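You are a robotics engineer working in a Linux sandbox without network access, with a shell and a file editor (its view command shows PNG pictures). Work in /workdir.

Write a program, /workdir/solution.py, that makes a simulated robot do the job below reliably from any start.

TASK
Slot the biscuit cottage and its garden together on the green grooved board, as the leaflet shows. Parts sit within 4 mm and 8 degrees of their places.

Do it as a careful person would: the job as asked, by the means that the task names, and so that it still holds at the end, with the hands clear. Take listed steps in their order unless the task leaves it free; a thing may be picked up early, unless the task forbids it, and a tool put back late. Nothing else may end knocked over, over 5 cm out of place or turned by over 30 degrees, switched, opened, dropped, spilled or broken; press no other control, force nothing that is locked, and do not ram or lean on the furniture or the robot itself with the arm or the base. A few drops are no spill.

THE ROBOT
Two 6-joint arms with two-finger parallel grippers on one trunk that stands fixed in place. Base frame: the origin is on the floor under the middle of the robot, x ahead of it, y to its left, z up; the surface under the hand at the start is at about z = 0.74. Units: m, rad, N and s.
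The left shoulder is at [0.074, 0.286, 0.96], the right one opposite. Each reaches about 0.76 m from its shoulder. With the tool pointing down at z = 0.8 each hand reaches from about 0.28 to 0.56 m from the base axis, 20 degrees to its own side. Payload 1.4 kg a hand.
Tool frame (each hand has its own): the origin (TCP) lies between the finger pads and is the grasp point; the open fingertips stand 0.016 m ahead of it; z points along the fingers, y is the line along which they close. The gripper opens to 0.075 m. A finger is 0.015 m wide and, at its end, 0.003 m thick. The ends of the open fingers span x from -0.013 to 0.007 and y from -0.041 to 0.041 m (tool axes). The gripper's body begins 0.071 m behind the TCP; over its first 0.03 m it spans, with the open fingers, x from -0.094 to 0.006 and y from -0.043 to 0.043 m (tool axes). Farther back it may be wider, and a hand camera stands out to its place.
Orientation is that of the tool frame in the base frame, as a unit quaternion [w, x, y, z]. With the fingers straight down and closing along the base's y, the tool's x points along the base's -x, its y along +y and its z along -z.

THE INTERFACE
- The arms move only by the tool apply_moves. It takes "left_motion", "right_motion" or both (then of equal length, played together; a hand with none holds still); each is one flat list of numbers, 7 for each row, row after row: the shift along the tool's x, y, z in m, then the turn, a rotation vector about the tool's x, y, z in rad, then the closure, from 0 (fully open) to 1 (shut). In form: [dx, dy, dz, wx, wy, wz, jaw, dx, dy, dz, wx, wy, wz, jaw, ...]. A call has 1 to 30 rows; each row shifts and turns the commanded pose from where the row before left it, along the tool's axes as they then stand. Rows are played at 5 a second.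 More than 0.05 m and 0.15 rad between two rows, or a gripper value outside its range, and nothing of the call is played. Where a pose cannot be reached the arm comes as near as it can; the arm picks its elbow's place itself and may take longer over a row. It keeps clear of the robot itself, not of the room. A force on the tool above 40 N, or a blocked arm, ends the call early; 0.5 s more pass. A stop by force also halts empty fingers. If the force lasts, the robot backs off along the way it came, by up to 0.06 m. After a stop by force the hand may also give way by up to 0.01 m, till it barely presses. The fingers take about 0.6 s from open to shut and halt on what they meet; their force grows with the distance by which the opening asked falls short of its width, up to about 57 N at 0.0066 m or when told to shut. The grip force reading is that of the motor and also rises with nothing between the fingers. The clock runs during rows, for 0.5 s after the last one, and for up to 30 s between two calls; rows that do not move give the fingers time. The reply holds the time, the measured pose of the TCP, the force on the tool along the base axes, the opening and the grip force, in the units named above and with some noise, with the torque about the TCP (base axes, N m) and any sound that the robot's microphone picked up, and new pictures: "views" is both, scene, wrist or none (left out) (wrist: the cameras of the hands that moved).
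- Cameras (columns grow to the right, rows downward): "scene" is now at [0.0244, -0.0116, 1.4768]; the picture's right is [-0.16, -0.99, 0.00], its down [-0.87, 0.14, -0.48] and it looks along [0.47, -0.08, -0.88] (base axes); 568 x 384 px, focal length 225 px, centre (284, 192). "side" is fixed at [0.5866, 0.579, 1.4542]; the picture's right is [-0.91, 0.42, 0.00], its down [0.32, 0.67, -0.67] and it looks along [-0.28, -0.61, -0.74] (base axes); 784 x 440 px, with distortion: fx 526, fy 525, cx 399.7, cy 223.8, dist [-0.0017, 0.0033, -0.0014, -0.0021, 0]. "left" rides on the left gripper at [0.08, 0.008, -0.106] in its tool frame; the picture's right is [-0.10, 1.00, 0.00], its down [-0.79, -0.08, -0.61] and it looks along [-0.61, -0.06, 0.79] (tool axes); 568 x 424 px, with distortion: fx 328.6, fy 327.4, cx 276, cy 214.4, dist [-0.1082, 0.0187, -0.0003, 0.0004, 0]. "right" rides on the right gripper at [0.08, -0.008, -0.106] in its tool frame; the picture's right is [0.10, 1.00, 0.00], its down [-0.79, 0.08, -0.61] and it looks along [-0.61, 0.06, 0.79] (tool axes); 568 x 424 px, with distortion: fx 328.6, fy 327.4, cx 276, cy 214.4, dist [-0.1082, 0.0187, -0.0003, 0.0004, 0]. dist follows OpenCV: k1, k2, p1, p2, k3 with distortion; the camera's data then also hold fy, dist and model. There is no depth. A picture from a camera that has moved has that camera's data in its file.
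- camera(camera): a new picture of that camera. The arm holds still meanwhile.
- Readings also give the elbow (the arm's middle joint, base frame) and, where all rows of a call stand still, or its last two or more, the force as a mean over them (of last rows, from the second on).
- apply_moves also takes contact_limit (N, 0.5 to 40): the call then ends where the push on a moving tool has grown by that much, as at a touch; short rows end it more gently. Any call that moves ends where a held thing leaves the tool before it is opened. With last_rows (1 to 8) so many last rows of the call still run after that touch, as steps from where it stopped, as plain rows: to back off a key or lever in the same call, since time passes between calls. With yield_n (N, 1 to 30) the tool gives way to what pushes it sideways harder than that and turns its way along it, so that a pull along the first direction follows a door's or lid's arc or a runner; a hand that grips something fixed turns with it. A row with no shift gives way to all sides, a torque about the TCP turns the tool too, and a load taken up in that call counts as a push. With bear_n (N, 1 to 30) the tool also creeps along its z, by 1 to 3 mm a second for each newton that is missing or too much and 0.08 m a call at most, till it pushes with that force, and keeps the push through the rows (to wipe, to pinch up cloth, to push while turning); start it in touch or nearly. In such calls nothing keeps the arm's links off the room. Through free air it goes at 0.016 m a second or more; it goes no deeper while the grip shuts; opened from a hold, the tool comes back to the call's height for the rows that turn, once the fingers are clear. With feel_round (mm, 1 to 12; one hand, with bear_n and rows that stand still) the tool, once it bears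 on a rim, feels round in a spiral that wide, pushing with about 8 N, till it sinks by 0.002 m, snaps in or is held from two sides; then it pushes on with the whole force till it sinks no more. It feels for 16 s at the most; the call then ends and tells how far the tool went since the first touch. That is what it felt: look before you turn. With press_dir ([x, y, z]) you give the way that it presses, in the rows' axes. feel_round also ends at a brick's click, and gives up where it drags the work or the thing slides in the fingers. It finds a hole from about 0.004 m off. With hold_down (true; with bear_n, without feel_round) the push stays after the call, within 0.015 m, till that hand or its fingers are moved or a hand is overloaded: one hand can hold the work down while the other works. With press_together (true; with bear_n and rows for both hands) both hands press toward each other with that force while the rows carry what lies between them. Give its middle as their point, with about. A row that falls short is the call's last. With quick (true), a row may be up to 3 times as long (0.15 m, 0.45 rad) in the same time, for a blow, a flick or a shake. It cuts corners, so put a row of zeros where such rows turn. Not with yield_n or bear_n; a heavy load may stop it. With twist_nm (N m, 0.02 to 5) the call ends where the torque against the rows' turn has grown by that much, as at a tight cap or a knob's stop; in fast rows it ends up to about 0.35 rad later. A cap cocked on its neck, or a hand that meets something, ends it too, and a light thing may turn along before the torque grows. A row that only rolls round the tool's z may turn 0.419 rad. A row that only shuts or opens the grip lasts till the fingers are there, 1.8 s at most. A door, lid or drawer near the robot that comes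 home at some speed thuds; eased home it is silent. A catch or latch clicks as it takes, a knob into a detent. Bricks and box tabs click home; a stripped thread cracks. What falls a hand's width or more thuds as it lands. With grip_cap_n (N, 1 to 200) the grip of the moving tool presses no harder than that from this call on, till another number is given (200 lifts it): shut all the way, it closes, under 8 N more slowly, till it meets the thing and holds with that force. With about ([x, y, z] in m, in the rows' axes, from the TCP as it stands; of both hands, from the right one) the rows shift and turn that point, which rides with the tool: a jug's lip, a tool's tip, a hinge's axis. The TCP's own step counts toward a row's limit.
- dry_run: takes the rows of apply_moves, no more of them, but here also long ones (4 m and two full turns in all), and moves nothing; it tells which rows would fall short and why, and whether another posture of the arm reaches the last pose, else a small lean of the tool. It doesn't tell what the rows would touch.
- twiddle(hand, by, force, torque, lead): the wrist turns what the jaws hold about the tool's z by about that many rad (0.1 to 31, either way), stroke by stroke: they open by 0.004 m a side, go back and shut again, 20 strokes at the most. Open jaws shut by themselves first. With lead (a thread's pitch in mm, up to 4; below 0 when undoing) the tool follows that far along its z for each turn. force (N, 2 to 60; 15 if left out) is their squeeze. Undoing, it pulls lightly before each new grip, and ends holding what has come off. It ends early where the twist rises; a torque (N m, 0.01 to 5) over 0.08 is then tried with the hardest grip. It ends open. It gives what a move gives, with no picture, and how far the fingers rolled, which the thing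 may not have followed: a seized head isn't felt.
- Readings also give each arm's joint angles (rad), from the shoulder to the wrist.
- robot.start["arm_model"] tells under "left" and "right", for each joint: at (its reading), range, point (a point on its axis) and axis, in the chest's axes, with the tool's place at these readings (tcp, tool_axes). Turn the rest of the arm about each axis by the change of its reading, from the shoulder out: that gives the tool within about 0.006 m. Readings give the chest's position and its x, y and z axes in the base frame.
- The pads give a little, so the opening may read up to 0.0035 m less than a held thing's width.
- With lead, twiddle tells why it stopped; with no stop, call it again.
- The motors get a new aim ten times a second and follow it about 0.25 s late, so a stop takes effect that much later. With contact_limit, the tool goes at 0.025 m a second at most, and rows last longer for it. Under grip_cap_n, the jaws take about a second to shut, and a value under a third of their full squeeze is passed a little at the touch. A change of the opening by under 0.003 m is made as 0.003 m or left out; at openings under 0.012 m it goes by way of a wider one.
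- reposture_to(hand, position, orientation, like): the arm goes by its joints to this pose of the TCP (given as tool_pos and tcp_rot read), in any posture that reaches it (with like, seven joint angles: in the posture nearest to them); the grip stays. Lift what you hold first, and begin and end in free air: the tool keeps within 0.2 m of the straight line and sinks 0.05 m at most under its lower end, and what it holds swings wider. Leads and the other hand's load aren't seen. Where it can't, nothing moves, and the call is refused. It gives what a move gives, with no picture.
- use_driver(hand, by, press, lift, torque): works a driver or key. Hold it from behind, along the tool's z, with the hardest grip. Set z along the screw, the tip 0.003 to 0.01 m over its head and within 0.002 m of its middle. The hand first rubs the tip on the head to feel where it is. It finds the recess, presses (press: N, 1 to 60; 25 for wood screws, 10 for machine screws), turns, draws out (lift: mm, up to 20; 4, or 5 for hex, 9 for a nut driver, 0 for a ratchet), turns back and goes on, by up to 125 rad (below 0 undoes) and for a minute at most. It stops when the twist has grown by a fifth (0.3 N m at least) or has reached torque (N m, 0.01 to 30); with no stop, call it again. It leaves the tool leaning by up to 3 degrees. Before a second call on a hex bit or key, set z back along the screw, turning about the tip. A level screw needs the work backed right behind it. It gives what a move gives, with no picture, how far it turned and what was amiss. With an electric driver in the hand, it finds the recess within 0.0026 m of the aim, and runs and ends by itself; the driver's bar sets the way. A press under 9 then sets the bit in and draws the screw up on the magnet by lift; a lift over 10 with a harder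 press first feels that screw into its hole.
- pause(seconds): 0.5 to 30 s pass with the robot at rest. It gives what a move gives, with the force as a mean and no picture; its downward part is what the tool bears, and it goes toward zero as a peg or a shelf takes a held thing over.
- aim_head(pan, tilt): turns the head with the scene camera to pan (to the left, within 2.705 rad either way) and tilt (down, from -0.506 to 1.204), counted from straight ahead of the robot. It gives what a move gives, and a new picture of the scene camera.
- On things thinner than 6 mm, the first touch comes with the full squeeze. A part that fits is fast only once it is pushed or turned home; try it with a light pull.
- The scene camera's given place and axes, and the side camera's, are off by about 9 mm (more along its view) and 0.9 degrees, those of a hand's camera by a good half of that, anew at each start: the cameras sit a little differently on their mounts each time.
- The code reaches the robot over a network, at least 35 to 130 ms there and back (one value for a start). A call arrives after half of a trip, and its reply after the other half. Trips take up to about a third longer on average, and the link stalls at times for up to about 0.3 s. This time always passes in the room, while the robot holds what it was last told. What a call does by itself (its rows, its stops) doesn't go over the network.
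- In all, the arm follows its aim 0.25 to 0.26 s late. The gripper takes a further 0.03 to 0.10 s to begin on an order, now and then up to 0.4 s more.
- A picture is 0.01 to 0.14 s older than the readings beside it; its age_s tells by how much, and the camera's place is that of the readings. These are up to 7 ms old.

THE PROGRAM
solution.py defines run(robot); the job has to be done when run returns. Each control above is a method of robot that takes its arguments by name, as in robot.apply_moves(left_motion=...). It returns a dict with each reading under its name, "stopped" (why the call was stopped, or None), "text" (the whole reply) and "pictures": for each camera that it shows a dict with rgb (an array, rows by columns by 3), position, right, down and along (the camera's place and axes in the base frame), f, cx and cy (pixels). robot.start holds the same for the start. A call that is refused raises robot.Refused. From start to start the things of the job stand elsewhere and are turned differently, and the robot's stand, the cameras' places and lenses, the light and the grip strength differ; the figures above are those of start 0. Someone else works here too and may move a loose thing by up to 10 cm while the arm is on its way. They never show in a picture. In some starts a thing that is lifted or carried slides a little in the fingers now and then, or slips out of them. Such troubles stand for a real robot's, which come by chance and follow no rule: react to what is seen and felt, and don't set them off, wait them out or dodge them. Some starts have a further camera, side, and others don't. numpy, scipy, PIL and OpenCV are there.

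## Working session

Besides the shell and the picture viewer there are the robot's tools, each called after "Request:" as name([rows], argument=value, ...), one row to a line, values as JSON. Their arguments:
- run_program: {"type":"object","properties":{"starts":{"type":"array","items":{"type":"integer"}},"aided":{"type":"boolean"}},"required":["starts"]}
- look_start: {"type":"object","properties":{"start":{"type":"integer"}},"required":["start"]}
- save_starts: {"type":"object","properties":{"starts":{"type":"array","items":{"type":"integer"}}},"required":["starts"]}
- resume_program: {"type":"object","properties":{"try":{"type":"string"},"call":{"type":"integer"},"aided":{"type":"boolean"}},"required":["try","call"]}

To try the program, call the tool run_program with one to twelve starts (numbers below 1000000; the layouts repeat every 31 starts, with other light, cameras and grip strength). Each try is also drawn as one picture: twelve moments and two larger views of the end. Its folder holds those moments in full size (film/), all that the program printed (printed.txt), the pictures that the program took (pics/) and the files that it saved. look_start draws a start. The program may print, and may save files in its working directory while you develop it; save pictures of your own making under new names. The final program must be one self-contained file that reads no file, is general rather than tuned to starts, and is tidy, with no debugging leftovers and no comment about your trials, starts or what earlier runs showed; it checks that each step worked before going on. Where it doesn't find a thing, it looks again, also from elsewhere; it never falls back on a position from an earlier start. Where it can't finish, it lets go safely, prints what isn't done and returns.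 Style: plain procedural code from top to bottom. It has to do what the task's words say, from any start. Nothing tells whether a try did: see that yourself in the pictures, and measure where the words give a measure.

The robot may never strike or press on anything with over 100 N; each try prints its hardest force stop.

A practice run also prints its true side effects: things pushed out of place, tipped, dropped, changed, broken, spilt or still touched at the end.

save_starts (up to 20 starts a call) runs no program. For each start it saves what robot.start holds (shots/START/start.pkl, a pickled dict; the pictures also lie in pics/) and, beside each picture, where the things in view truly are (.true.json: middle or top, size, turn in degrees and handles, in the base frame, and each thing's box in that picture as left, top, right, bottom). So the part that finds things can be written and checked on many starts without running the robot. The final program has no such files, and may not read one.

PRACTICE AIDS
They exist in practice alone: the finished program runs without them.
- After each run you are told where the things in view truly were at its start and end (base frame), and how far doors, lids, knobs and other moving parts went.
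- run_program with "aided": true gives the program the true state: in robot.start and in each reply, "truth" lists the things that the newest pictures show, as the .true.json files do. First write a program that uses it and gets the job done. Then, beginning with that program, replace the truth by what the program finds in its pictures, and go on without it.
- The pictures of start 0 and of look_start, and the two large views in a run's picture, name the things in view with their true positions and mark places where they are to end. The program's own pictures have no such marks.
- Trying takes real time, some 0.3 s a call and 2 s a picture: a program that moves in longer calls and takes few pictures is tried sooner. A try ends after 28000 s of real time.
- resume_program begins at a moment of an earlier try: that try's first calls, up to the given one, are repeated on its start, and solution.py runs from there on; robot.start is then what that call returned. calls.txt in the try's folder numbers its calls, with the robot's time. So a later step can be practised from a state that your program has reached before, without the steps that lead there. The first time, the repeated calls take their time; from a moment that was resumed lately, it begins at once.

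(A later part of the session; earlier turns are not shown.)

```bash
cd /workdir; cat src/e_vision.py src/f_world.py
```

```text
# ---------------------------------------------------------------- fitting shapes to pictures

LOG_AXES = np.array([[1 / 3, 1, 0.5], [1 / 3, -1, 0.5], [1 / 3, 0, -1]])


def tones(rgb):
    """Log brightness and two log colour ratios; a colour cast only adds to them."""
    return np.log(np.asarray(rgb, np.float32) + 8) @ LOG_AXES.astype(np.float32)


def camera_pose(picture):
    pose = shift(*picture["position"])
    pose[:3, :3] = Rotation.from_matrix(np.c_[picture["right"], picture["down"], picture["along"]]).as_matrix()
    return pose


def make_view(picture):
    rgb = cv2.GaussianBlur(picture["rgb"].astype(np.float32), (0, 0), 0.6)
    return {"pose": camera_pose(picture), "rgb": rgb, "tones": tones(rgb),
            "focal": np.array([picture["f"], picture.get("fy", picture["f"])]),
            "centre": np.array([picture["cx"], picture["cy"]]) - 0.5,
            "dist": np.array(picture.get("dist", np.zeros(5)), float)}


def project(view, points):
    """Pixels of these points; those behind the camera or far aside land outside the picture."""
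    local = carry(inv(view["pose"]), points)
    x, y = np.clip(local[:, :2] / np.maximum(local[:, 2:], 1e-6), -2, 2).T
    k1, k2, p1, p2, k3 = view["dist"]
    r2 = x * x + y * y
    gain = 1 + r2 * (k1 + r2 * (k2 + r2 * k3))
    bent = np.c_[x * gain + 2 * p1 * x * y + p2 * (r2 + 2 * x * x),
                 y * gain + 2 * p2 * x * y + p1 * (r2 + 2 * y * y)]
    return np.where(local[:, 2:] > 0.01, bent * view["focal"] + view["centre"], -1e4)


def rays_through(view, pixels):
    flat = (np.asarray(pixels, float) - view["centre"]) / view["focal"]
    flat = cv2.undistortPoints(flat.reshape(-1, 1, 2), np.eye(3), view["dist"])[:, 0]
    return unit(np.c_[flat, np.ones(len(flat))]) @ view["pose"][:3, :3].T


def in_picture(view, pixels, border):
    size = view["rgb"].shape[1::-1]
    return ((pixels > border) & (pixels < np.array(size) - 1 - border)).all(-1)


def sample(image, pixels):
    pixels = pixels.astype(np.float32)
    return cv2.remap(image, pixels[..., 0], pixels[..., 1], cv2.INTER_LINEAR, borderMode=cv2.BORDER_REPLICATE)


def visible_edges(view, movers, others, coarse=False):
    """Points on the movers' edges that the camera can see, with the change of tone across each."""
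    solids = [(body["pose"], solid) for body in movers for solid in body["solids"]]
    points = np.concatenate([carry(pose, solid["points"]) for pose, solid in solids])
    tangents, normals = (np.concatenate([solid[key] @ pose[:3, :3].T for pose, solid in solids])
                         for key in ("tangents", "normals"))
    eye, bodies = view["pose"][:3, 3], movers + others
    sight = unit(points - eye)
    tangents = tangents + np.cross(normals, sight)
    index = np.flatnonzero(in_picture(view, project(view, points), 3) & (np.abs((normals * sight).sum(1)) < 0.11))
    reach = np.linalg.norm(points[index] - eye, axis=1)
    index = index[cast(bodies, eye, sight[index])[0] > reach - 0.3 * MM]
    if len(index) == 0:
        return None
    points, tangents = points[index], tangents[index]
    pixels = project(view, points)
    run = project(view, points + tangents * MM) - pixels
    across = unit(run)[:, ::-1] * (1, -1)
    _, paint, normal, _ = cast(bodies, eye, rays_through(view, np.r_[pixels - 1.3 * across, pixels + 1.3 * across]))
    shade = 0.62 + 0.38 * normal[:, 2:]
    before, after = np.split(tones(RGB[paint] * np.maximum(shade, 0.45)), 2)
    step = after - before
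    slant = np.linalg.norm(np.cross(tangents, sight[index]), axis=1)
    contrast = np.linalg.norm(step[:, 1:], axis=1) - 0.08 if coarse else np.linalg.norm(step, axis=1)
    keep = (contrast > 0.12) & (slant > 0.12)
    if keep.sum() < 6:
        return None
    blur = np.hypot(1, 0.4 * MM * view["focal"][0] / np.linalg.norm(points - eye, axis=1))
    return {"points": points[keep], "across": across[keep], "step": step[keep], "blur": blur[keep],
            "weight": np.clip(np.linalg.norm(run[keep], axis=1) / 1.5, 0.15, 1)}


def edge_response(view, edges, pixels, coarse):
    """How well the picture shows each edge (first axis) at these pixels: about 1 for a clean match.

    A coarse search goes mostly by colour, which shadows and parallel creases do not imitate."""
    scale = np.array([0.15 if coarse else 0.67, 1, 1], np.float32)
    across = edges["across"][:, None] * (2.0 if coarse else 1.3)
    seen = (sample(view["tones"], pixels + across) - sample(view["tones"], pixels - across)) * scale
    step = edges["step"] * scale
    match = (seen * step[:, None]).sum(2) / np.maximum((step * step).sum(1), 0.03)[:, None]
    alike = (unit(seen) * unit(step)[:, None]).sum(2)
    return np.maximum(match, 0) * np.maximum(alike, 0) ** (4 if coarse else 2)


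def best_slide(view, edges, span):
    """The shift in the picture (pixels) under which most edges match."""
    edges = {key: value[::len(value) // 500 + 1] for key, value in edges.items()}
    line = np.arange(-span, span + 0.1, 1.5)
    slides = np.stack(np.meshgrid(line, line), -1).reshape(-1, 2)
    match = np.minimum(edge_response(view, edges, project(view, edges["points"])[:, None] + slides, True), 0.6)
    score = (edges["weight"] @ match).reshape(len(line), -1)
    score = cv2.GaussianBlur(score, (0, 0), 0.8).ravel() * (1 - 0.15 * (slides ** 2).sum(1) / span ** 2)
    return slides[score.argmax()]


def find_edges(view, edges, pixels, span):
    """The pixel of each edge in the picture, sought across it, and how clearly it shows."""
    offsets = np.arange(-span - 0.5, span + 0.6, 0.5)
    across = edges["across"][:, None]
    line = pixels[:, None] + offsets[:, None] * across
    match = edge_response(view, edges, line, span > 5) * in_picture(view, line, 2)
    peak = (match >= np.roll(match, 1, 1)) & (match >= np.roll(match, -1, 1))
    peak[:, [0, -1]] = False
    merit = peak * np.sqrt(np.minimum(match, 1.0)) * np.exp(-0.5 * (offsets / span) ** 2)
    rows, best = np.arange(len(line)), merit.argmax(1)
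    clear = np.clip((match[rows, best] * peak[rows, best] - 0.12) / 0.35, 0, 1)
    near = np.arange(-1.5, 1.6, 0.25)
    line = line[rows, best][:, None] + near[:, None] * across
    slope = sample(view["rgb"], line + 0.6 * across) - sample(view["rgb"], line - 0.6 * across)
    slope = np.maximum((slope * unit(slope[:, 4:9].sum(1))[:, None]).sum(2), 0)
    top = np.maximum(slope - 0.7 * slope.max(1, keepdims=True), 0) + 1e-9
    return (line * top[..., None]).sum(1) / top.sum(1)[:, None], clear


def pixel_rates(view, points, across, frame):
    """How far each edge point moves across its edge (pixels) as its body moves in this frame."""
    pixels = project(view, points)
    pull = np.stack([((project(view, points + d) - pixels) * across).sum(1) for d in np.eye(3) * 1e-5], 1) / 1e-5
    return np.c_[pull, np.cross(points - frame[:3, 3], pull)] @ np.kron(np.eye(2), frame[:3, :3])


def fit(view, movers, others, frame, prior):
    """The small motion, in frame, that brings the movers onto the picture.

    prior is the covariance of that motion. Returns it with the covariance that is left, the share
    of the edges that then match and their number; None where the movers are out of sight."""
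    edges = visible_edges(view, movers, others)
    if edges is None:
        return None
    rates = pixel_rates(view, edges["points"], edges["across"], frame)
    doubt = 3 * np.sqrt(np.percentile(((rates @ prior) * rates).sum(1), 80))
    spans = [span for span in (30, 20, 12, 8, 4) if span < 1.5 * doubt] + [3, 2.5]
    stiffness, six = np.linalg.inv(prior), np.zeros(6)
    for span in [None] * int(doubt > 10) + spans:
        motion = frame @ from_six(six) @ inv(frame)
        moved = [dict(body, pose=motion @ body["pose"]) for body in movers]
        edges = visible_edges(view, moved, others, span is None or span > 5) or visible_edges(view, moved, others)
        if edges is None:
            return None
        pixels = project(view, edges["points"])
        if span is None:
            found, clear, width = pixels + best_slide(view, edges, min(doubt, 48)), np.full(len(pixels), 0.1), 50
        else:
            (found, clear), width = find_edges(view, edges, pixels, span), np.maximum(span / 2, edges["blur"])
        home = carry(inv(motion), edges["points"])
        for _ in range(4):
            points = carry(frame @ from_six(six) @ inv(frame), home)
            miss = ((found - project(view, points)) * edges["across"]).sum(1)
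            rates = pixel_rates(view, points, edges["across"], frame @ from_six(six))
            weight = edges["weight"] * clear / (edges["blur"] * (1 + (miss / width) ** 2)) ** 2
            normal = rates.T @ (rates * weight[:, None]) + stiffness
            six = six + np.linalg.solve(normal, rates.T @ (weight * miss) - stiffness @ six)
    share = edges["weight"] @ ((np.abs(miss) < 1.05 * edges["blur"]) * (clear > 0.2)) / edges["weight"].sum()
    return {"six": six, "cov": np.linalg.inv(normal), "share": share, "count": edges["weight"].sum()}


# ---------------------------------------------------------------- what is where (a Kalman filter)
# Each thing (shoulders and cameras too) has a pose in its parent's frame and six unknowns: the error
# of that pose. Each arm has twelve more: the lasting errors of its joint readings, and their play.

def spread(x, y, z, roll, pitch, yaw):
    """A covariance from uncertainties in mm and degrees."""
    return np.diag(np.square([x * MM, y * MM, z * MM, roll * DEG, pitch * DEG, yaw * DEG]))


def on_table(shift_mm, turn_deg):
    return spread(shift_mm, shift_mm, 0.01, 0.01, 0.01, turn_deg)


JOINT_ERROR, JOINT_PLAY, TOOL_ERROR = 0.045, 0.0025, 4 * MM
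SHOULDER_ERROR = spread(15, 15, 15, 1e-4, 1e-4, 1e-4)
MOUNT_ERROR = spread(3, 4, 6, 0.35, 0.35, 0.35)
HEAD_ERROR = spread(8, 8, 10, 0.7, 0.7, 0.7)
FIT_ERROR = spread(0.15, 0.15, 0.15, 0.07, 0.07, 0.07)
EDGE_ON_ERROR = spread(3, 0, 3, 0, 3, 0)
SIZE_ERROR = 0.003
GROOVE_PLAY = spread(0.8, 0.4, 0.15, 0.5, 0.15, 0.4)
GOOD_SHARE, CLEARLY_BETTER = 0.45, 1.28
ENOUGH = (0.7, 0.5, 0.0)


def reset_unknowns(world, name, cov):
    if name not in world["slots"]:
        world["slots"][name] = slice(len(world["cov"]), len(world["cov"]) + 6)
        world["cov"] = np.pad(world["cov"], (0, 6))
    slot = world["slots"][name]
    world["cov"][slot, :] = world["cov"][:, slot] = 0
    world["cov"][slot, slot] = cov


def put(world, name, kind, parent, local, cov):
    world["things"][name] = {"kind": kind, "parent": parent, "local": local}
    reset_unknowns(world, name, cov)


def loosen(world, name, cov):
    slot = world["slots"][name]
    world["cov"][slot, slot] += cov


def read_pose(reading, hand):
    w, x, y, z = reading[hand + "_tcp_rot"]
    pose = shift(*reading[hand + "_tool_pos"])
    pose[:3, :3] = Rotation.from_quat([x, y, z, w]).as_matrix()
    return pose


def joint_bias(world, hand):
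    return world["bias"][hand + " error"] + world["bias"][hand + " play"]


def shoulder_of(world, hand):
    return world["things"][hand + " shoulder"]["local"]


def true_joints(world, hand):
    return world["joints"][hand] + joint_bias(world, hand)


def take_reading(world, reading):
    """Notes where the arms are; a joint that has moved has taken up its play anew."""
    world["reading"] = reading
    for hand in HANDS:
        joints = joints_for(SHOULDER[hand], read_pose(reading, hand))
        kept = np.exp(-np.abs(joints - world["joints"].get(hand, joints)) / 0.02)
        world["joints"][hand] = joints
        slot = world["slots"][hand + " play"]
        world["bias"][hand + " play"] *= kept
        world["cov"][slot, :] *= kept[:, None]
        world["cov"][:, slot] *= kept
        world["cov"][slot, slot] += np.diag((1 - kept ** 2) * JOINT_PLAY ** 2)


def new_world(robot):
    """The arms as they read at the start: their joints may be well off, but the tools lie near where they read."""
    world = {"robot": robot, "things": {}, "slots": {}, "cov": np.zeros((0, 0)), "bias": {}, "joints": {},
             "aim": {}, "jaw": {}, "lens": {}, "random": np.random.default_rng(0), "failed": [], "drawn": np.zeros(3),
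             "corners": np.array([(0.45, -0.33, TABLE_Z), (0.45, 0.2, TABLE_Z)]), "wall": -1.0, "leaflet": -1.0}
    for hand in HANDS:
        for name, sigma in ((hand + " error", JOINT_ERROR), (hand + " play", JOINT_PLAY)):
            world["bias"][name] = np.zeros(6)
            reset_unknowns(world, name, np.eye(6) * sigma ** 2)
        put(world, hand + " shoulder", None, None, SHOULDER[hand], SHOULDER_ERROR)
        world["aim"][hand], world["jaw"][hand] = read_pose(robot.start, hand), 0.0
        picture = robot.start["pictures"].get(hand) or robot.camera(camera=hand)["pictures"][hand]
        world["lens"][hand] = make_view(picture)
        put(world, hand + " camera", None, hand, inv(world["aim"][hand]) @ camera_pose(picture), MOUNT_ERROR)
    take_reading(world, robot.start)
    for hand in HANDS:
        rates = rates_of(world, hand, pose_of(world, hand))[:3]
        both = world["cov"] @ rates.T
        world["cov"] -= both @ np.linalg.solve(rates @ both + np.eye(3) * TOOL_ERROR ** 2, both.T)
    return world


def pose_of(world, name):
    if name is None:
        return np.eye(4)
    if name in HANDS:
        return links_at(shoulder_of(world, name), true_joints(world, name))[-1]
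    thing = world["things"][name]
    return pose_of(world, thing["parent"]) @ thing["local"]


def rates_of(world, name, frame):
    """How a thing moves, in this frame, with each of the filter's unknowns."""
    rates = np.zeros((6, len(world["cov"])))
    while name in world["things"]:
        rates[:, world["slots"][name]] = adjoint(inv(frame) @ pose_of(world, name))
        name = world["things"][name]["parent"]
    if name in HANDS:
        links = links_at(shoulder_of(world, name), true_joints(world, name))
        rates[:, world["slots"][name + " shoulder"]] = adjoint(inv(frame) @ shoulder_of(world, name))
        screws = np.transpose([adjoint(inv(frame) @ link)[:, 3 + axis] for link, axis in zip(links, JOINT_AXES)])
        rates[:, world["slots"][name + " error"]] = rates[:, world["slots"][name + " play"]] = screws
    return rates


def children(world, parent):
    return [name for name, thing in world["things"].items() if thing["parent"] == parent and thing["kind"]]


def bodies_of(world, names):
    return [{"pose": pose_of(world, name), "solids": SHAPES[world["things"][name]["kind"]]} for name in names]


def all_but(world, names):
    return [name for name, thing in world["things"].items() if thing["kind"] and name not in names]


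def arm_now(world, hand):
    return arm_bodies(shoulder_of(world, hand), true_joints(world, hand), world["reading"][hand + "_grip_width"] + MM)


def occluders(world, camera, names):
    """Everything but these things that may stand in the camera's way."""
    bodies = bodies_of(world, all_but(world, names))
    for hand in HANDS:
        bodies += arm_now(world, hand)[:3 if camera == hand + " camera" else None]
    return bodies


def own_axes(world, name, cov):
    """A covariance in a thing's own axes, from one given at the tool that holds it, or else in the room's axes."""
    parent, pose = world["things"][name]["parent"], pose_of(world, name)
    turned = adjoint(inv(pose) @ (pose_of(world, parent) if parent in HANDS else shift(*pose[:3, 3])))
    return turned @ cov @ turned.T


def showing(world, name):
    """What a thing is known by: itself and what stands on it, but a white rack on the white mat by its parts alone."""
    return [name] * (name not in RACK_GROOVES) + children(world, name) or [name]


def track(world, view, name, slacks=()):
    """Matches a thing to the picture and, if it fits, learns from that.

    Each slack is a way in which the thing may have been displaced; one is taken only if it fits far
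    better, and none for a biscuit seen edge on. Returns the share of edges that match, or None where
    the thing is out of sight."""
    view["pose"], frame, group = pose_of(world, view["camera"]), pose_of(world, name), showing(world, name)
    movers, others = bodies_of(world, group), occluders(world, view["camera"], group)
    rates = rates_of(world, name, frame) - rates_of(world, view["camera"], frame)
    sight = carry(inv(frame), view["pose"][:3, 3])
    known = rates @ world["cov"] @ rates.T + FIT_ERROR
    known[:3, :3] += np.outer(sight, sight) * SIZE_ERROR ** 2
    if world["things"][name]["kind"] in HALF_OUTLINES and abs(unit(sight)[1]) < 0.3:
        known, slacks = known + EDGE_ON_ERROR, ()
    best = None
    for slack, enough in zip([np.zeros((6, 6))] + [own_axes(world, name, slack) for slack in slacks], ENOUGH):
        result = fit(view, movers, others, frame, known + slack)
        if result and (best is None or result["share"] > CLEARLY_BETTER * best["share"]):
            best = dict(result, slack=slack)
        if best and best["share"] > enough:
            break
    if best is None or best["count"] < 12:
        return None
    if best["share"] >= GOOD_SHARE:
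        loosen(world, name, best["slack"])
        prior = known + best["slack"]
        gain = world["cov"] @ rates.T @ np.linalg.inv(prior)
        world["cov"] -= gain @ (prior - best["cov"]) @ gain.T
        change = gain @ best["six"]
        for key, slot in world["slots"].items():
            if key in world["bias"]:
                world["bias"][key] += change[slot]
            elif key in world["things"]:
                world["things"][key]["local"] = world["things"][key]["local"] @ from_six(change[slot])
    return best["share"]


def put_rack(world, rack, pose, cov):
    put(world, rack, rack, None, pose, cov)
    for number, (kind, x, y, heading) in enumerate(RACK_GROOVES[rack]):
        put(world, f"{kind} {number + 1}", kind, rack, spot(x, y, RACK_TOP, heading), GROOVE_PLAY)
```

```bash
cd /workdir; cat src/d_arm.py src/h_move.py; cat sol_dev.py sol_drop.py devrun.py sm.sh mk.sh
```

```text
# ---------------------------------------------------------------- the arms' geometry

SHOULDER = {"left": shift(0.06, 0.3, 0.96), "right": shift(0.06, -0.3, 0.96)}
UPPER, FORE, KINK, WRIST, HAND, CRANK, OUTSET = 0.264, 0.2522, 0.2402, 0.074, 0.1663, 0.044, 0.02
JOINT_AXES = (2, 1, 1, 1, 2, 2)
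JOINT_LOW = np.array([-2.5, -1.536, 0.45, -1.536, -1.536, -2.059])
JOINT_HIGH = np.array([2.5, 2.059, 3.054, 1.536, 1.536, 2.059])
DOWN = turn(y=np.pi)
FULL_OPENING, FINGERTIP = 0.075, 0.015


def box_corners(xs, ys, zs):
    return [(x, y, z) for x in xs for y in ys for z in zs]


def finger(side):
    """One finger, from its inner face outward; each section is (z, x of its back, thickness)."""
    sections = [[(x, side * y, z) for x in (back, 6) for y in (0, thickness)]
                for z, back, thickness in ((15, -7, 3), (-15, -33, 9), (-37, -57, 18), (-53, -96, 28), (-72, -96, 28))]
    return [lump(sections[0] + sections[1], "finger", 3), lump(sections[1] + sections[2], "finger", 6),
            lump(sections[2] + sections[3] + sections[4], "finger", 10)]


FINGERS = {side: finger(side) for side in (-1, 1)}
PALM = [lump(box_corners((-96, 6), (-45, 45), (-100, -62)), "finger", 12),
        lump([(x, y, z) for x, y in ellipse(-44, 0, 33, 33, 8) for z in (-100, -205)], "finger", 16)]
HAND_CAMERA = [lump([(x, y, z) for x, z in ellipse(87, -115, 16, 16, 8) for y in (-19, 19)], "finger", 8),
               lump(box_corners((-10, 75), (-12, 12), (-122, -108)), "finger", 12)]
LINKS = {1: [lump(box_corners((-34, 34), (-34, 34), (20, 230)), "finger", 40)],
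         2: [lump(box_corners((-42, 60), (-40, 40), (-42, 96)), "finger", 34),
             lump(box_corners((60, 245), (-34, 34), (24, 96)), "finger", 34)],
         3: [lump(box_corners((-35, 110), (-36, 36), (-40, 75)), "finger", 24)]}


def joints_for(shoulder, tool):
    """The six joint angles (elbow up) for this tool pose; a pose out of reach gives a straight elbow."""
    x_axis, z_axis = tool[:3, 0], tool[:3, 2]
    wrist = tool[:3, 3] - CRANK * x_axis - HAND * z_axis - shoulder[:3, 3]
    pan = np.arctan2(wrist[1], wrist[0])
    outward, aside = np.array([np.cos(pan), np.sin(pan), 0]), np.array([-np.sin(pan), np.cos(pan), 0])
    pitch = np.arctan2(-z_axis[2], z_axis @ outward)
    out = np.hypot(wrist[0], wrist[1]) - OUTSET - WRIST * np.cos(pitch)
    up = wrist[2] + WRIST * np.sin(pitch)
    span = np.hypot(out, up)
    lift = np.arctan2(out, up) - np.arccos(min((UPPER ** 2 + span ** 2 - FORE ** 2) / (2 * UPPER * span), 1))
    elbow = KINK + np.arccos(np.clip((span ** 2 - UPPER ** 2 - FORE ** 2) / (2 * UPPER * FORE), -1, 1))
    x_unrolled = -np.sin(pitch) * outward - (0, 0, np.cos(pitch))
    y_unrolled = z_axis[[1, 2, 0]] * x_unrolled[[2, 0, 1]] - z_axis[[2, 0, 1]] * x_unrolled[[1, 2, 0]]
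    roll = np.arctan2(y_unrolled @ x_axis, x_unrolled @ x_axis)
    yaw = np.arcsin(np.clip(z_axis @ aside, -1, 1))
    return np.array([pan, lift, elbow, pitch - lift - elbow + np.pi / 2, yaw, roll])


def leeway(joints):
    """How far the joints stay from the ends of their ranges (rad)."""
    return min((joints - JOINT_LOW).min(), (JOINT_HIGH - joints).min())


def links_at(shoulder, joints):
    """The frames of the six joints, and last the tool's."""
    pan, lift, elbow, pitch, yaw, roll = joints
    frames = [shoulder @ turn(z=pan)]
    for step in (shift(x=OUTSET) @ turn(y=lift),
                 shift(z=UPPER) @ turn(y=elbow - np.pi / 2),
                 shift(x=FORE * np.cos(KINK), z=FORE * np.sin(KINK)) @ turn(y=pitch),
                 shift(x=WRIST) @ turn(z=yaw),
                 turn(y=np.pi / 2) @ turn(z=roll),
                 shift(x=CRANK, z=HAND)):
        frames.append(frames[-1] @ step)
    return frames


def arm_bodies(shoulder, joints, opening):
    """The two fingers, palm, camera, upper arm, forearm and wrist as bodies."""
    links = links_at(shoulder, joints)
    return ([{"pose": links[-1] @ shift(y=side * opening / 2), "solids": FINGERS[side]} for side in (-1, 1)]
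            + [{"pose": links[-1], "solids": solids} for solids in (PALM, HAND_CAMERA)]
            + [{"pose": links[number], "solids": solids} for number, solids in LINKS.items()])


def skin_of(bodies):
    return np.concatenate([carry(body["pose"], solid["skin"]) for body in bodies for solid in body["solids"]])


# ---------------------------------------------------------------- moving

PARK = {hand: joints_for(SHOULDER[hand], shift(0.33, y, 1.15) @ turn(y=-1.0) @ DOWN)
        for hand, y in zip(HANDS, (0.33, -0.31))}
LEVERS = np.array([0.5, 0.5, 0.45, 0.3, 0.22, 0.13])
MOST_LEAD = 14 * MM


def as_read(world, hand, joints):
    """The pose that the tool reads when the joints truly stand at these angles."""
    return links_at(SHOULDER[hand], joints - joint_bias(world, hand))[-1]


def lead_of(world, hand):
    """How far the commanded pose lies from where the tool has come to rest, in the tool's axes."""
    return to_six(inv(read_pose(world["reading"], hand)) @ world["aim"][hand])


def slackness(world, hand):
    """How many times farther than usual the tool trails its command, now that the arm is stretched so far."""
    return max(1.0, (np.linalg.norm((pose_of(world, hand) - SHOULDER[hand])[:2, 3]) / 0.46) ** 2)


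def between(start, end, step):
    six = to_six(inv(start) @ end)
    count = int(np.ceil(max(np.linalg.norm(six[:3]) / step, np.linalg.norm(six[3:]) / min(0.145, 5 * step), 1)))
    return [start @ from_six(six * (i + 1) / count) for i in range(count)]


def play(world, hand, aims, step=0.03, **options):
    """Leads the commanded pose through these aims and lets the arm come to rest; False where it was cut short."""
    poses = [world["aim"][hand]]
    for aim in aims:
        poses += between(poses[-1], aim, step)
    rows = [[*to_six(inv(a) @ b), world["jaw"][hand]] for a, b in zip(poses, poses[1:] + poses[-1:])]
    for first in range(0, len(rows), 30):
        reply = world["robot"].apply_moves(**{hand + "_motion": np.ravel(rows[first:first + 30]).tolist()}, **options)
        take_reading(world, reply)
        if reply["stopped"] or "out of reach" in reply["text"]:
            world["aim"][hand] = read_pose(reply, hand)
            return False
    world["aim"][hand] = poses[-1]
    return True


def set_opening(world, hand, opening):
    world["jaw"][hand] = float(np.clip(1 - opening / FULL_OPENING, 0, 1))


def shortened(vector, most):
    return vector * min(1, most / (np.linalg.norm(vector) + 1e-9))


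def make_way(world, hand, joints, least):
    """Parks the other hand, if it is empty and this arm would come so near it, as the arms truly stand or as they read."""
    stands = {hand: joints, other(hand): true_joints(world, other(hand))}
    true = [arm_bodies(shoulder_of(world, each), stands[each], FULL_OPENING) for each in HANDS]
    read = [arm_bodies(SHOULDER[each], stands[each] - joint_bias(world, each), FULL_OPENING) for each in HANDS]
    if not children(world, other(hand)) and any(
            cKDTree(skin_of(left)).query(skin_of(right), distance_upper_bound=least)[0].min() < least for left, right in (true, read)):
        park(world, other(hand))


def glide(world, hand, goal, step=6 * MM):
    """Goes straight to this tool pose, keeping the lead that the joints' friction needs but no more."""
    make_way(world, hand, joints_for(shoulder_of(world, hand), goal), 22 * MM)
    lead, axes = lead_of(world, hand), read_pose(world["reading"], hand)[:3, :3]
    ahead, slack = axes @ lead[:3], slackness(world, hand)
    ahead = np.r_[shortened(ahead[:2], 4.5 * MM * np.sqrt(slack)), shortened(ahead[2:], 7 * MM * slack)]
    lead = np.r_[ahead @ axes, shortened(lead[3:], 1.5 * DEG)]
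    joints = np.clip(joints_for(shoulder_of(world, hand), goal) - joint_bias(world, hand), JOINT_LOW, JOINT_HIGH)
    return play(world, hand, [links_at(SHOULDER[hand], joints)[-1] @ from_six(lead)], step)


def reach(world, hand, goal, tolerance, tries=4):
    """Glides to this tool pose until the readings agree; False if it is held up.

    The tolerance is one length, or three in the tool's axes."""
    for _ in range(tries):
        miss = to_six(inv(goal) @ pose_of(world, hand))
        if (np.abs(miss[:3]) < tolerance).all() and np.abs(miss[3:]).max() < 1.5 * DEG:
            break
        if not glide(world, hand, goal) or np.linalg.norm(lead_of(world, hand)[:3]) > MOST_LEAD * slackness(world, hand):
            return False
    return True


def relax(world, hand):
    """Takes the push off the tool."""
    play(world, hand, [read_pose(world["reading"], hand)])


def sway(world, hand, first, second):
    """Leads the tool twice round the ellipse with these half axes, while its push stays."""
    points = [np.sin(angle) * first + np.cos(angle) * second for angle in np.arange(25) * np.pi / 6]
    return play(world, hand, [shift(*point) @ world["aim"][hand] for point in points] + [world["aim"][hand]])


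def lifted(shoulder, joints, height):
    """The joints with the tool raised by this much, and drawn in as far as the reach demands."""
    tool = links_at(shoulder, joints)[-1]
    inward = unit((shoulder - tool)[:3, 3] * (1, 1, 0))
    for back in np.arange(0, 0.17, 0.02) if height else ():
        joints = joints_for(shoulder, shift(*(UP * height + inward * back)) @ tool)
        joints = np.clip(joints, JOINT_LOW + 0.12, JOINT_HIGH - 0.12)
        if joints[2] > 0.65:
            break
    return joints


def joint_line(start, end, step):
    count = int(np.ceil(np.linalg.norm((end - start) * LEVERS) / step + 1e-6))
    return [start + (end - start) * (i + 1) / count for i in range(count)]


def room_along(world, around, hand, start, end, opening, floor):
    """The least room round the arm and what it holds on this line of joints; it stops looking below floor."""
    held = carry(inv(pose_of(world, hand)), np.r_[np.zeros((0, 3)), *(
        skin_of(bodies_of(world, [name]))[::4] for name in children(world, hand))])
    room, line = FAR, joint_line(start, end, 0.022)
    for joints in line[::4] + line[2::4] + line[1::2]:
        room = min(room, arm_gap(world, around, hand, joints, opening, held, 2))
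        if room <= floor:
            break
    return room


def find_path(world, hand, goal, opening, arms):
    """Up, across and down again, no higher than it takes: the corners in joints, and the room they leave."""
    around, shoulder, ends = surroundings(world, children(world, hand), arms), shoulder_of(world, hand), []
    for joints in (true_joints(world, hand), goal):
        floor = min(room_along(world, around, hand, joints, joints, opening, -1), 8 * MM) - 3 * MM
        vias = {height: lifted(shoulder, joints, height) for height in (0, 0.025, 0.05, 0.085, 0.12, 0.17)}
        ends.append([])
        for height, via in vias.items():
            if room_along(world, around, hand, ends[-1][-1][1] if ends[-1] else via, via, opening, floor) <= floor:
                break
            ends[-1].append((height, via))
    paths = [(a + b, [first, last]) for a, first in ends[0] for b, last in ends[1]]
    paths += [(1 + a + b, [first, PARK[hand], last]) for a, first in ends[0][-2:] for b, last in ends[1][-2:]]
    first, last = (end[-1][1] for end in ends)
    for mix in world["random"].random((16, 7)):
        paths.append((2, [first, lifted(shoulder, first + (last - first) * mix[:6], 0.01 + 0.2 * mix[6]), last]))
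    best, most = None, 0.0
    for effort, vias in sorted(paths, key=lambda path: path[0]):
        if most > (28 if effort < 2 else 14) * MM:
            break
        room = FAR
        for a, b in zip(vias, vias[1:]):
            room = min(room, room_along(world, around, hand, a, b, opening, most + 2 * MM)) if room > most + 2 * MM else 0
        if room > most + 2 * MM:
            best, most = vias + [goal], room
    return best, most


def travel(world, hand, goal, opening=None):
    """Takes the arm through free air to these joint angles; an empty other hand makes way if need be.

    Nothing holds the tool back there, so a long lead at the end means that the command has drifted."""
    width = max(opening or 0, world["reading"][hand + "_grip_width"])
    if goal is not PARK[hand]:
        make_way(world, hand, goal, 60 * MM)
    path, room = find_path(world, hand, goal, width, arm_now(world, other(hand)))
    if room < 20 * MM and goal is not PARK[hand] and not children(world, other(hand)) and not parked(world, other(hand)):
        park(world, other(hand))
        path, room = find_path(world, hand, goal, width, arm_now(world, other(hand)))
    if room < 5 * MM:
        return False
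    if opening is not None:
        set_opening(world, hand, opening)
    line = [true_joints(world, hand)]
    for corner, step in zip(path, (0.025, *[0.05] * (len(path) - 2), 0.02)):
        if np.abs(corner - line[-1]).max() > 1e-3:
            line += joint_line(line[-1], corner, step) + [corner]
    arrived = play(world, hand, [as_read(world, hand, joints) for joints in line[1:]], 0.048)
    if np.linalg.norm(lead_of(world, hand)[:3]) > 10 * MM * slackness(world, hand):
        world["aim"][hand] = read_pose(world["reading"], hand)
    return arrived


def parked(world, hand):
    return np.abs(true_joints(world, hand) - PARK[hand]).max() < 0.15


def park(world, hand):
    return parked(world, hand) or travel(world, hand, PARK[hand])
import sys; sys.path.insert(0,'/workdir')
import devrun,core
def run(robot): devrun.main(robot,core.run)
import sys; sys.path.insert(0,'/workdir')
import devrun,core
from core import *
def run(robot):
    rng=np.random.default_rng(int(abs(robot.start['left_tool_pos'][0]+robot.start['right_tool_pos'][1])*1e5))
    todo=[str(rng.choice(['cleft tree','wall','gable','roof','toadstool','frog','gate','fence','fence','pointed tree']))]
    play0=core.play
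    def play(w,h,aims,step=.03,**k):
        held=children(w,h)
        if held and step==0.048 and w['things'][held[0]]['kind'] in todo and len(aims)>4:
            todo.remove(w['things'][held[0]]['kind']);play0(w,h,aims[:int(len(aims)*rng.uniform(.25,.9))+1],step)
            devrun.say('DROP',held,devrun.f(pose_of(w,held[0])[:3,3],n=0));set_opening(w,h,w['reading'][h+'_grip_width']+.006);play0(w,h,[],grip_cap_n=200);play0(w,h,[w['aim'][h]]*3)
            w['reading'][h+'_grip_width']=0.0
            return False
        return play0(w,h,aims,step,**k)
    core.play=play
    devrun.main(robot,core.run)
"""dev wrapper: logs world snapshots at each picture, and prints what the helpers do"""
import sys,time,copy,pickle
import core
from core import *
LOG=[];T0=time.time()
def say(*a): print('%4d'%(time.time()-T0),*a,flush=True)
def snap(w): return copy.deepcopy({k:(v.astype('f8') if k=='cov' else v) for k,v in w.items() if k not in('robot','reading','lens')})|{'reading':{k:v for k,v in w['reading'].items() if k not in('pictures','arm_model')}}
def f(x,k=1e3,n=1): return np.round(np.asarray(x,float)*k,n)
def six(x): return '%s %s'%(f(x[:3]),f(x[3:],1/DEG))
class Spy:
    def __init__(s,r): s.r=r;s.start=r.start;s.Refused=r.Refused;s.n=0;s.truth=None
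    def __getattr__(s,k):
        def call(**a):
            r=getattr(s.r,k)(**a);s.n+=1;s.last=r
            if r.get('truth'): s.truth=r['truth']
            ex=[l for l in r['text'].split('\n') if 'sound' in l or 'reach' in l or 'leant' in l or 'clear of' in l]
            if r.get('stopped') or ex: say('  !! call',s.n,k,r.get('stopped'),ex)
            return r
        return call
def wrap(name,after):
    g=getattr(core,name)
    def h(*a,**k):
        r=g(*a,**k);after(r,*a,**k);return r
    setattr(core,name,h)
def _look(v,w,c):
    pic=dict(w['robot'].last['pictures'][c]);pic['rgb']=cv2.imencode('.png',pic['rgb'])[1]
    LOG.append({'world':snap(w),'camera':c,'pic':pic,'call':w['robot'].n,'truth':w['robot'].truth});v['no']=len(LOG)-1
wrap('look',_look)
_track=core.track
def track_(w,v,name,*a,**k):
    b=inv(pose_of(w,v['camera']))@pose_of(w,name);l=w['things'][name]['local'].copy();r=_track(w,v,name,*a,**k)
    say('   pic',v.get('no'),v['camera'][:5],name,None if r is None else round(r,2),'rel',f(np.linalg.norm(to_six(inv(b)@inv(pose_of(w,v['camera']))@pose_of(w,name))[:3])),'own',six(to_six(inv(l)@w['things'][name]['local'])),true_off(w,name) if w['things'][name]['parent'] in('board',*HANDS) else '')
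    if 'no' in v: LOG[v['no']]['after']=snap(w)
    return r
core.track=track_
wrap('travel',lambda r,w,h,*a,**k:say('  travel',h,r,f(pose_of(w,h)[:3,3],1,3),'lead',six(core.lead_of(w,h)),'call',w['robot'].n))
def main(robot,body):
    out=sys.stdout;sys.stdout=open('dev.txt','w',buffering=1)
    try: body(Spy(robot))
    except Exception:
        import traceback;traceback.print_exc(file=sys.stdout);traceback.print_exc(file=out)
    finally:
        pickle.dump(LOG,open('log.pkl','wb'));pickle.dump(STEPS,open('steps.pkl','wb'));sys.stdout=out
        pickle.dump([x for h in HANDS for x in [e for e in LOG if e['camera']==h][:1]],open('lens.pkl','wb'))
def desc(p):
    T=p['grip']['tool'];return '%s %s %s%+d at %s tilt %d cost %.1f to %s %s'%(p['pick']['name'],p['hand'],'face' if p['grip']['width']<.012 else 'edge',round(np.degrees(np.arctan2(T[2,0],-T[2,2]))),f(T[:3,3],n=0),round(to_six(p['place']['tilt'])[3]/DEG),p['cost'],p['place']['parent'],f(p['place']['local'][:2,3],n=0))
_take=core.take
def take_(w,p):
    say('TAKE',desc(p),'call',w['robot'].n);r=_take(w,p);say(' took',r,w['reading'][p['hand']+'_grip_width'],w['reading'][p['hand']+'_gripper_force'],'call',w['robot'].n);return r
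core.take=take_
def _set(r,w,h,g,n,seat):
    k=w['things'][n]['kind'];say(' set',r,n,'misfit',f(min(dev_misfit(w,n,q) for q in PLACES[k]),1),'pre',' '.join(TR),'call',w['robot'].n,'t',w['reading']['t']);TR.clear()
_seek=core.seek
def seek_(w,n):
    b=pose_of(w,n)[:3,3];say('SEEK',n,f(b,n=0),'call',w['robot'].n);r=_seek(w,n);say(' sought',r,n,f(pose_of(w,n)[:3,3],n=0));return r
core.seek=seek_
_rake=core.rake
def rake_(w,n,t,d):
    say('RAKE',n,six(to_six(pose_of(w,n))),'way',f(pose_of(w,n)[:2,:3]@t,1,2),f(d),'call',w['robot'].n);r=_rake(w,n,t,d);say(' raked',r,n,six(to_six(pose_of(w,n))));return r
core.rake=rake_
wrap('table_sightings',lambda r,w,v,n,*a:say('   sight',n,[(round(float(s),2),*f(p[:2,3],n=0).tolist()) for s,p in r]))
wrap('set_in',_set)
_off=core.offset_from;TR=[]
def off_(w,n,t,way):
    r=_off(w,n,t,way);h=w['things'][n]['parent'];e='%.1f/%.1f/%.0f'%(r[0]*1e3,r[1]*1e3,-(pose_of(w,h)[:3,:3]@core.lead_of(w,h)[:3])@way*1e3)
    if not TR or TR[-1]!=e: TR.append(e)
    return r
core.offset_from=off_
def _low(r,*a): say('  lower',r,' '.join(TR));TR.clear()
wrap('lower',_low)
def _lin(r,*a): say('  line',r,' '.join(TR));TR.clear()
wrap('line_up',_lin)
wrap('sway',lambda r,*a:TR.append('W'))
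wrap('watch',lambda r,w,h,n,*a,**k:say('  watch',h,r,'dist',f(np.linalg.norm((pose_of(w,h+' camera')-pose_of(w,n[0]))[:3,3]),n=0)))
STEPS=[]
_open=core.open_work
def open_(w,k):
    if not STEPS or STEPS[-1]['call']!=w['robot'].n: STEPS.append({'call':w['robot'].n,'kind':k,'world':snap(w)})
    return _open(w,k)
core.open_work=open_
def restore(robot,run,call):
    import glob
    d=glob.glob(f'/workdir/runs/{run}*/')[0];S=[s for s in pickle.load(open(d+'steps.pkl','rb')) if s['call']==call][0]
    w=S['world'];w.setdefault('drawn',np.zeros(3));w['robot']=robot;robot.n=call;w['lens']={}
    for h in HANDS:
        q=dict(next(x for x in pickle.load(open(d+'lens.pkl','rb')) if x['camera']==h)['pic']);q['rgb']=cv2.imdecode(q['rgb'],1);w['lens'][h]=make_view(q);LOG.append({'camera':h,'pic':dict(q,rgb=cv2.imencode('.png',q['rgb'])[1]),'world':snap(w)})
    return w,S['kind']
def true_off(w,name):
    '''true minus estimated place of a part's middle against the board (board axes, mm)'''
    T=w['robot'].truth
    if not T: return ''
    k=w['things'][name]['kind'];B=[t for t in T if 'board' in t['name']];P=[t for t in T if t['name'].startswith(k)]
    if not(B and P) or k not in SKINS or k=='board': return ''
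    Bt=shift(*B[0]['centre'][:2],TABLE_Z)@turn(z=B[0]['yaw']*DEG)
    e=carry(inv(pose_of(w,'board'))@pose_of(w,name),(SKINS[k].min(0)+SKINS[k].max(0))/2)
    t=min(P,key=lambda t:np.linalg.norm(carry(inv(Bt),np.array(t['centre']))-e))
    return 'TRUE-EST %s tilt %s/%.0f'%(f(carry(inv(Bt),np.array(t['centre']))-e),t['tilt'],np.degrees(np.arccos(pose_of(w,name)[2,2])))
def _reach(r,w,h,g,*a): say('   reach',r,six(to_six(inv(g)@pose_of(w,h))),'call',w['robot'].n)
wrap('reach',_reach)
def _survey(r,w):
    say('survey',r)
    for n in children(w,None): say('  ',n,six(to_six(pose_of(w,n))))
wrap('survey',_survey)
wrap('build',lambda r,w,k:r or say('FAILED',k))
_review=core.review
def review_(w): say('REVIEW call',w['robot'].n);_review(w)
core.review=review_
def _end(r,w):
    say('END t',w['reading']['t'],'cpu',round(time.process_time()),'open',{k:len(_open(w,k)[0]) for k in ORDER if _open(w,k)[0]})
    say('  worst',max((min(dev_misfit(w,n,q) for q in PLACES[t['kind']]),n) for n,t in w['things'].items() if t['kind'] in PLACES))
wrap('clear_hands',_end)
def dev_misfit(w,n,q):
    t=w['things'][n];l=t['local'];t['local']=inv(pose_of(w,'board'))@pose_of(w,n);r=core.misfit(w,n,q);t['local']=l;return r
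wrap('measure_room',lambda r,w,v:say('  room wall',f(w['wall'],n=0),'leaflet',f(w['leaflet'],n=0)))
wrap('squeeze',lambda r,w,h,*a:say('   squeezed',f(w['reading'][h+'_grip_width']),w['reading'][h+'_gripper_force']))

PLAYS=open('plays.txt','w',buffering=1) if 'runs' not in __import__('os').listdir('.') else None
def _play(r,w,h,*a,**k):
    if PLAYS:
        R=w['reading'];T=read_pose(R,h);L=core.lead_of(w,h)
        print(w['robot'].n,h[0],'t',R['t'],'pos',f(T[:3,3]),'lead',f(T[:3,:3]@L[:3]),f(T[:3,:3]@L[3:],1/DEG),'dq',f(joints_for(SHOULDER[h],w['aim'][h])-w['joints'][h],n=0),'q',f(w['joints'][h],1,2),'F',R.get(h+'_force'),f(R[h+'_grip_width']),R[h+'_gripper_force'],file=PLAYS)
wrap('play',_play)
#!/bin/bash
for d in /workdir/runs/$1_*; do echo "== $(basename $d)"; grep -E "END|DROP|worst|FAILED|SEEK|sought|survey False|RAKE|!!|set False|took False|Error" $d/dev.txt | sed 's/np.float64//g;s/  */ /g' | cut -c1-130 | head -${2:-14}; done
#!/bin/bash
# builds the self-contained solution.py
python3 - <<'PY'
import glob
parts=[open(f).read().strip('\n') for f in sorted(glob.glob('/workdir/src/*.py'))]
open('/workdir/solution.py','w').write('\n\n\n'.join(parts)+'\n')
PY
python3 -m pyflakes /workdir/solution.py 2>/dev/null; python3 -c "import ast;ast.parse(open('/workdir/solution.py').read())" && wc /workdir/solution.py
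```

```bash
cd /workdir; cat plantest.py devw.py; cat res.py; cat ed.py; wc fake.py
```

```text
"""kinematic plan test: plantest.py SEED [layouts or run names]; rakes are simulated"""
from devw import *
import time,sys,json,core,glob,copy
from multiprocessing import Pool
def desc(kind,p):
    T=p['grip']['tool'];lean=np.degrees(np.arctan2(T[2,0],-T[2,2]))
    t=to_six(p['place']['tilt'])[3]/DEG
    return '%s%s%s%+03d%s%s %.1f'%(kind[:2],p['hand'][0].upper(),'f' if p['grip']['width']<.012 else 'e',round(lean),'t%d'%-round(t) if abs(t)>1 else '','a%d'%round(p['grip']['askew']/DEG) if p['grip']['askew'] else '',p['cost'])
OUT=[]
def rake(w,n,axis,d):
    r=next(plan_rake(w,n,axis,d),None)
    if r is None: return False
    P=pose_of(w,n);way=P[:3,:3]@axis;z=(P@r[1])[:3,2]
    OUT.append('RAKE %s %s %.0fmm@%.0f z%.0f'%(n[:2],r[0][0],d*1e3,np.degrees(np.arctan2(way[1],way[0])),np.degrees(np.arccos(-z[2]))))
    w['things'][n]['local']=shift(*way*d)@P;w['drawn']+=way*d*(n=='board');return True
def take(w,p):
    k=w['things'][p['pick']['name']]['kind'];direct=any(p['place']['local'] is q for q in PLACES[k])
    if p['cost']>2.2 or not direct or abs(p['place']['tilt'][2,1])>.05: OUT.append(desc(k,p)+('' if direct else '>'))
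    put(w,p['pick']['name'],k,p['place']['parent'],p['place']['local'],GROOVE_PLAY);return True
core.rake=rake;core.take=take;core.deliver=lambda w,p:True
def world_of(s,seed):
    if '_' in s:
        w=copy.deepcopy(pickle.load(open(glob.glob(f'/workdir/runs/{s}*/steps.pkl')[0],'rb'))[0]['world']);w['drawn']=np.zeros(3);return w
    s=int(s);st=start(s);w=true_world(st,truth(s));lay=json.load(open('/workdir/layout.json'))[str(s)];w['wall']=lay['wall'];w['leaflet']=lay['leaflet'];mark_room(w);rng=np.random.default_rng(s+seed*100)
    for h in HANDS: w['bias'][h+' error']=rng.normal(0,.025,6)
    for i,(x,y) in enumerate(lay['gum']): put(w,f'gumdrop {i+1}','gumdrop',None,shift(x,max(y,lay['wall']+.014),.74),on_table(1,1))
    return w
def one(s):
    w=world_of(s,int(sys.argv[1]));OUT.clear();t0=time.time();b=pose_of(w,'board').copy()
    for kind in ORDER:
        if not build(w,kind): OUT.append(kind+' ******')
    return_board(w)
    return '%s %.2f %4d '%(s,b[0,3],np.degrees(np.arctan2(b[1,0],b[0,0])))+'|'.join(OUT)+' %ds'%(time.time()-t0)
if __name__=='__main__':
    for l in Pool(2).imap(one,sys.argv[2:] or list(map(str,range(31)))): print(l,flush=True)
from core import *
from lib0 import start,truth
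import pickle
def kind_of(t): return t['name'].replace(' biscuit','').replace('grooved ','')
def rack_pose(T,rack):
    ks={k for k,*_ in RACK_GROOVES[rack]};P=[t for t in T if kind_of(t) in ks]
    yaw=np.median([t['yaw'] for t in P]);R=turn(z=yaw*DEG)
    u=[t for t in P if sum(k==kind_of(t) for k,*_ in RACK_GROOVES[rack])==sum(kind_of(q)==kind_of(t) for q in P)]
    c=np.mean([t['centre'] for t in u],0);m=np.mean([(x,y,0) for k,x,y,_ in RACK_GROOVES[rack] if k in map(kind_of,u)],0)*MM
    return shift(*(c-carry(R,m))[:2],TABLE_Z)@R
class Fake:
    def __init__(s,st): s.start=st
def true_world(st,T=None,robot=None,s=(.5,.4)):
    T=T or st['truth'];w=new_world(robot or Fake(st));n=0
    for t in T:
        p=shift(*t['centre'][:2],TABLE_Z)@turn(z=t['yaw']*DEG)
        if kind_of(t)=='board': put(w,'board','board',None,p,on_table(*s))
        if kind_of(t)=='roof': n+=1;put(w,f'roof {n}','roof',None,p,on_table(*s))
    for r in RACK_GROOVES: put_rack(w,r,rack_pose(T,r),on_table(*s))
    return w
def view_of(w,r,c):
    v=make_view(r['pictures'][c]);v['camera']=c+' camera'
    if c not in HANDS and v['camera'] not in w['things']: put(w,v['camera'],None,None,v['pose'],HEAD_ERROR)
    v['pose']=pose_of(w,v['camera']);return v
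def show(w,v,names=None,z=2,**k):
    v['pose']=pose_of(w,v['camera']);names=names or all_but(w,[])
    return draw(v,bodies_of(w,names),occluders(w,v['camera'],names),z=z,flip=v['camera'].split()[0] in HANDS,**k)
def load(run):
    import glob
    L=pickle.load(open(glob.glob(f'/workdir/runs/{run}*/log.pkl')[0],'rb'));return L
def at(L,i,key='world'):
    import copy
    e=L[i];w=copy.deepcopy(e.get(key,e['world']));p=dict(e['pic']);p['rgb']=cv2.imdecode(p['rgb'],1)
    v=make_view(p);v['camera']=e['camera']+' camera';v['pose']=pose_of(w,v['camera'])
    w['lens']={}
    for h in HANDS:
        q=dict(next(x for x in L if x['camera']==h)['pic']);q['rgb']=cv2.imdecode(q['rgb'],1);w['lens'][h]=make_view(q)
    return w,v
import sys
open('/workdir/solution.py','w').write(f'''import sys; sys.path.insert(0,'/workdir')
import devrun,core
from core import *
def body(robot):
    w,kind=devrun.restore(robot,'{sys.argv[1]}',{sys.argv[2]})
    for k in ORDER[ORDER.index(kind):][:{sys.argv[3]}]:
        if not core.build(w,k): break
def run(robot): devrun.main(robot,body)
''')
def sub(f,*pairs):
    s=open('/workdir/src/'+f.removesuffix('.py')+'.py').read()
    for a,b in pairs:
        assert s.count(a)==1,(f,s.count(a),a)
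        s=s.replace(a,b)
    open('/workdir/src/'+f.removesuffix('.py')+'.py','w').write(s)
def redo(f,start,end,new):
    s=open('/workdir/src/'+f.removesuffix('.py')+'.py').read();a=s.index(start);b=s.index(end,a+1) if end else len(s)
    open('/workdir/src/'+f.removesuffix('.py')+'.py','w').write(s[:a]+new+s[b:])
  30  104 1731 fake.py
```

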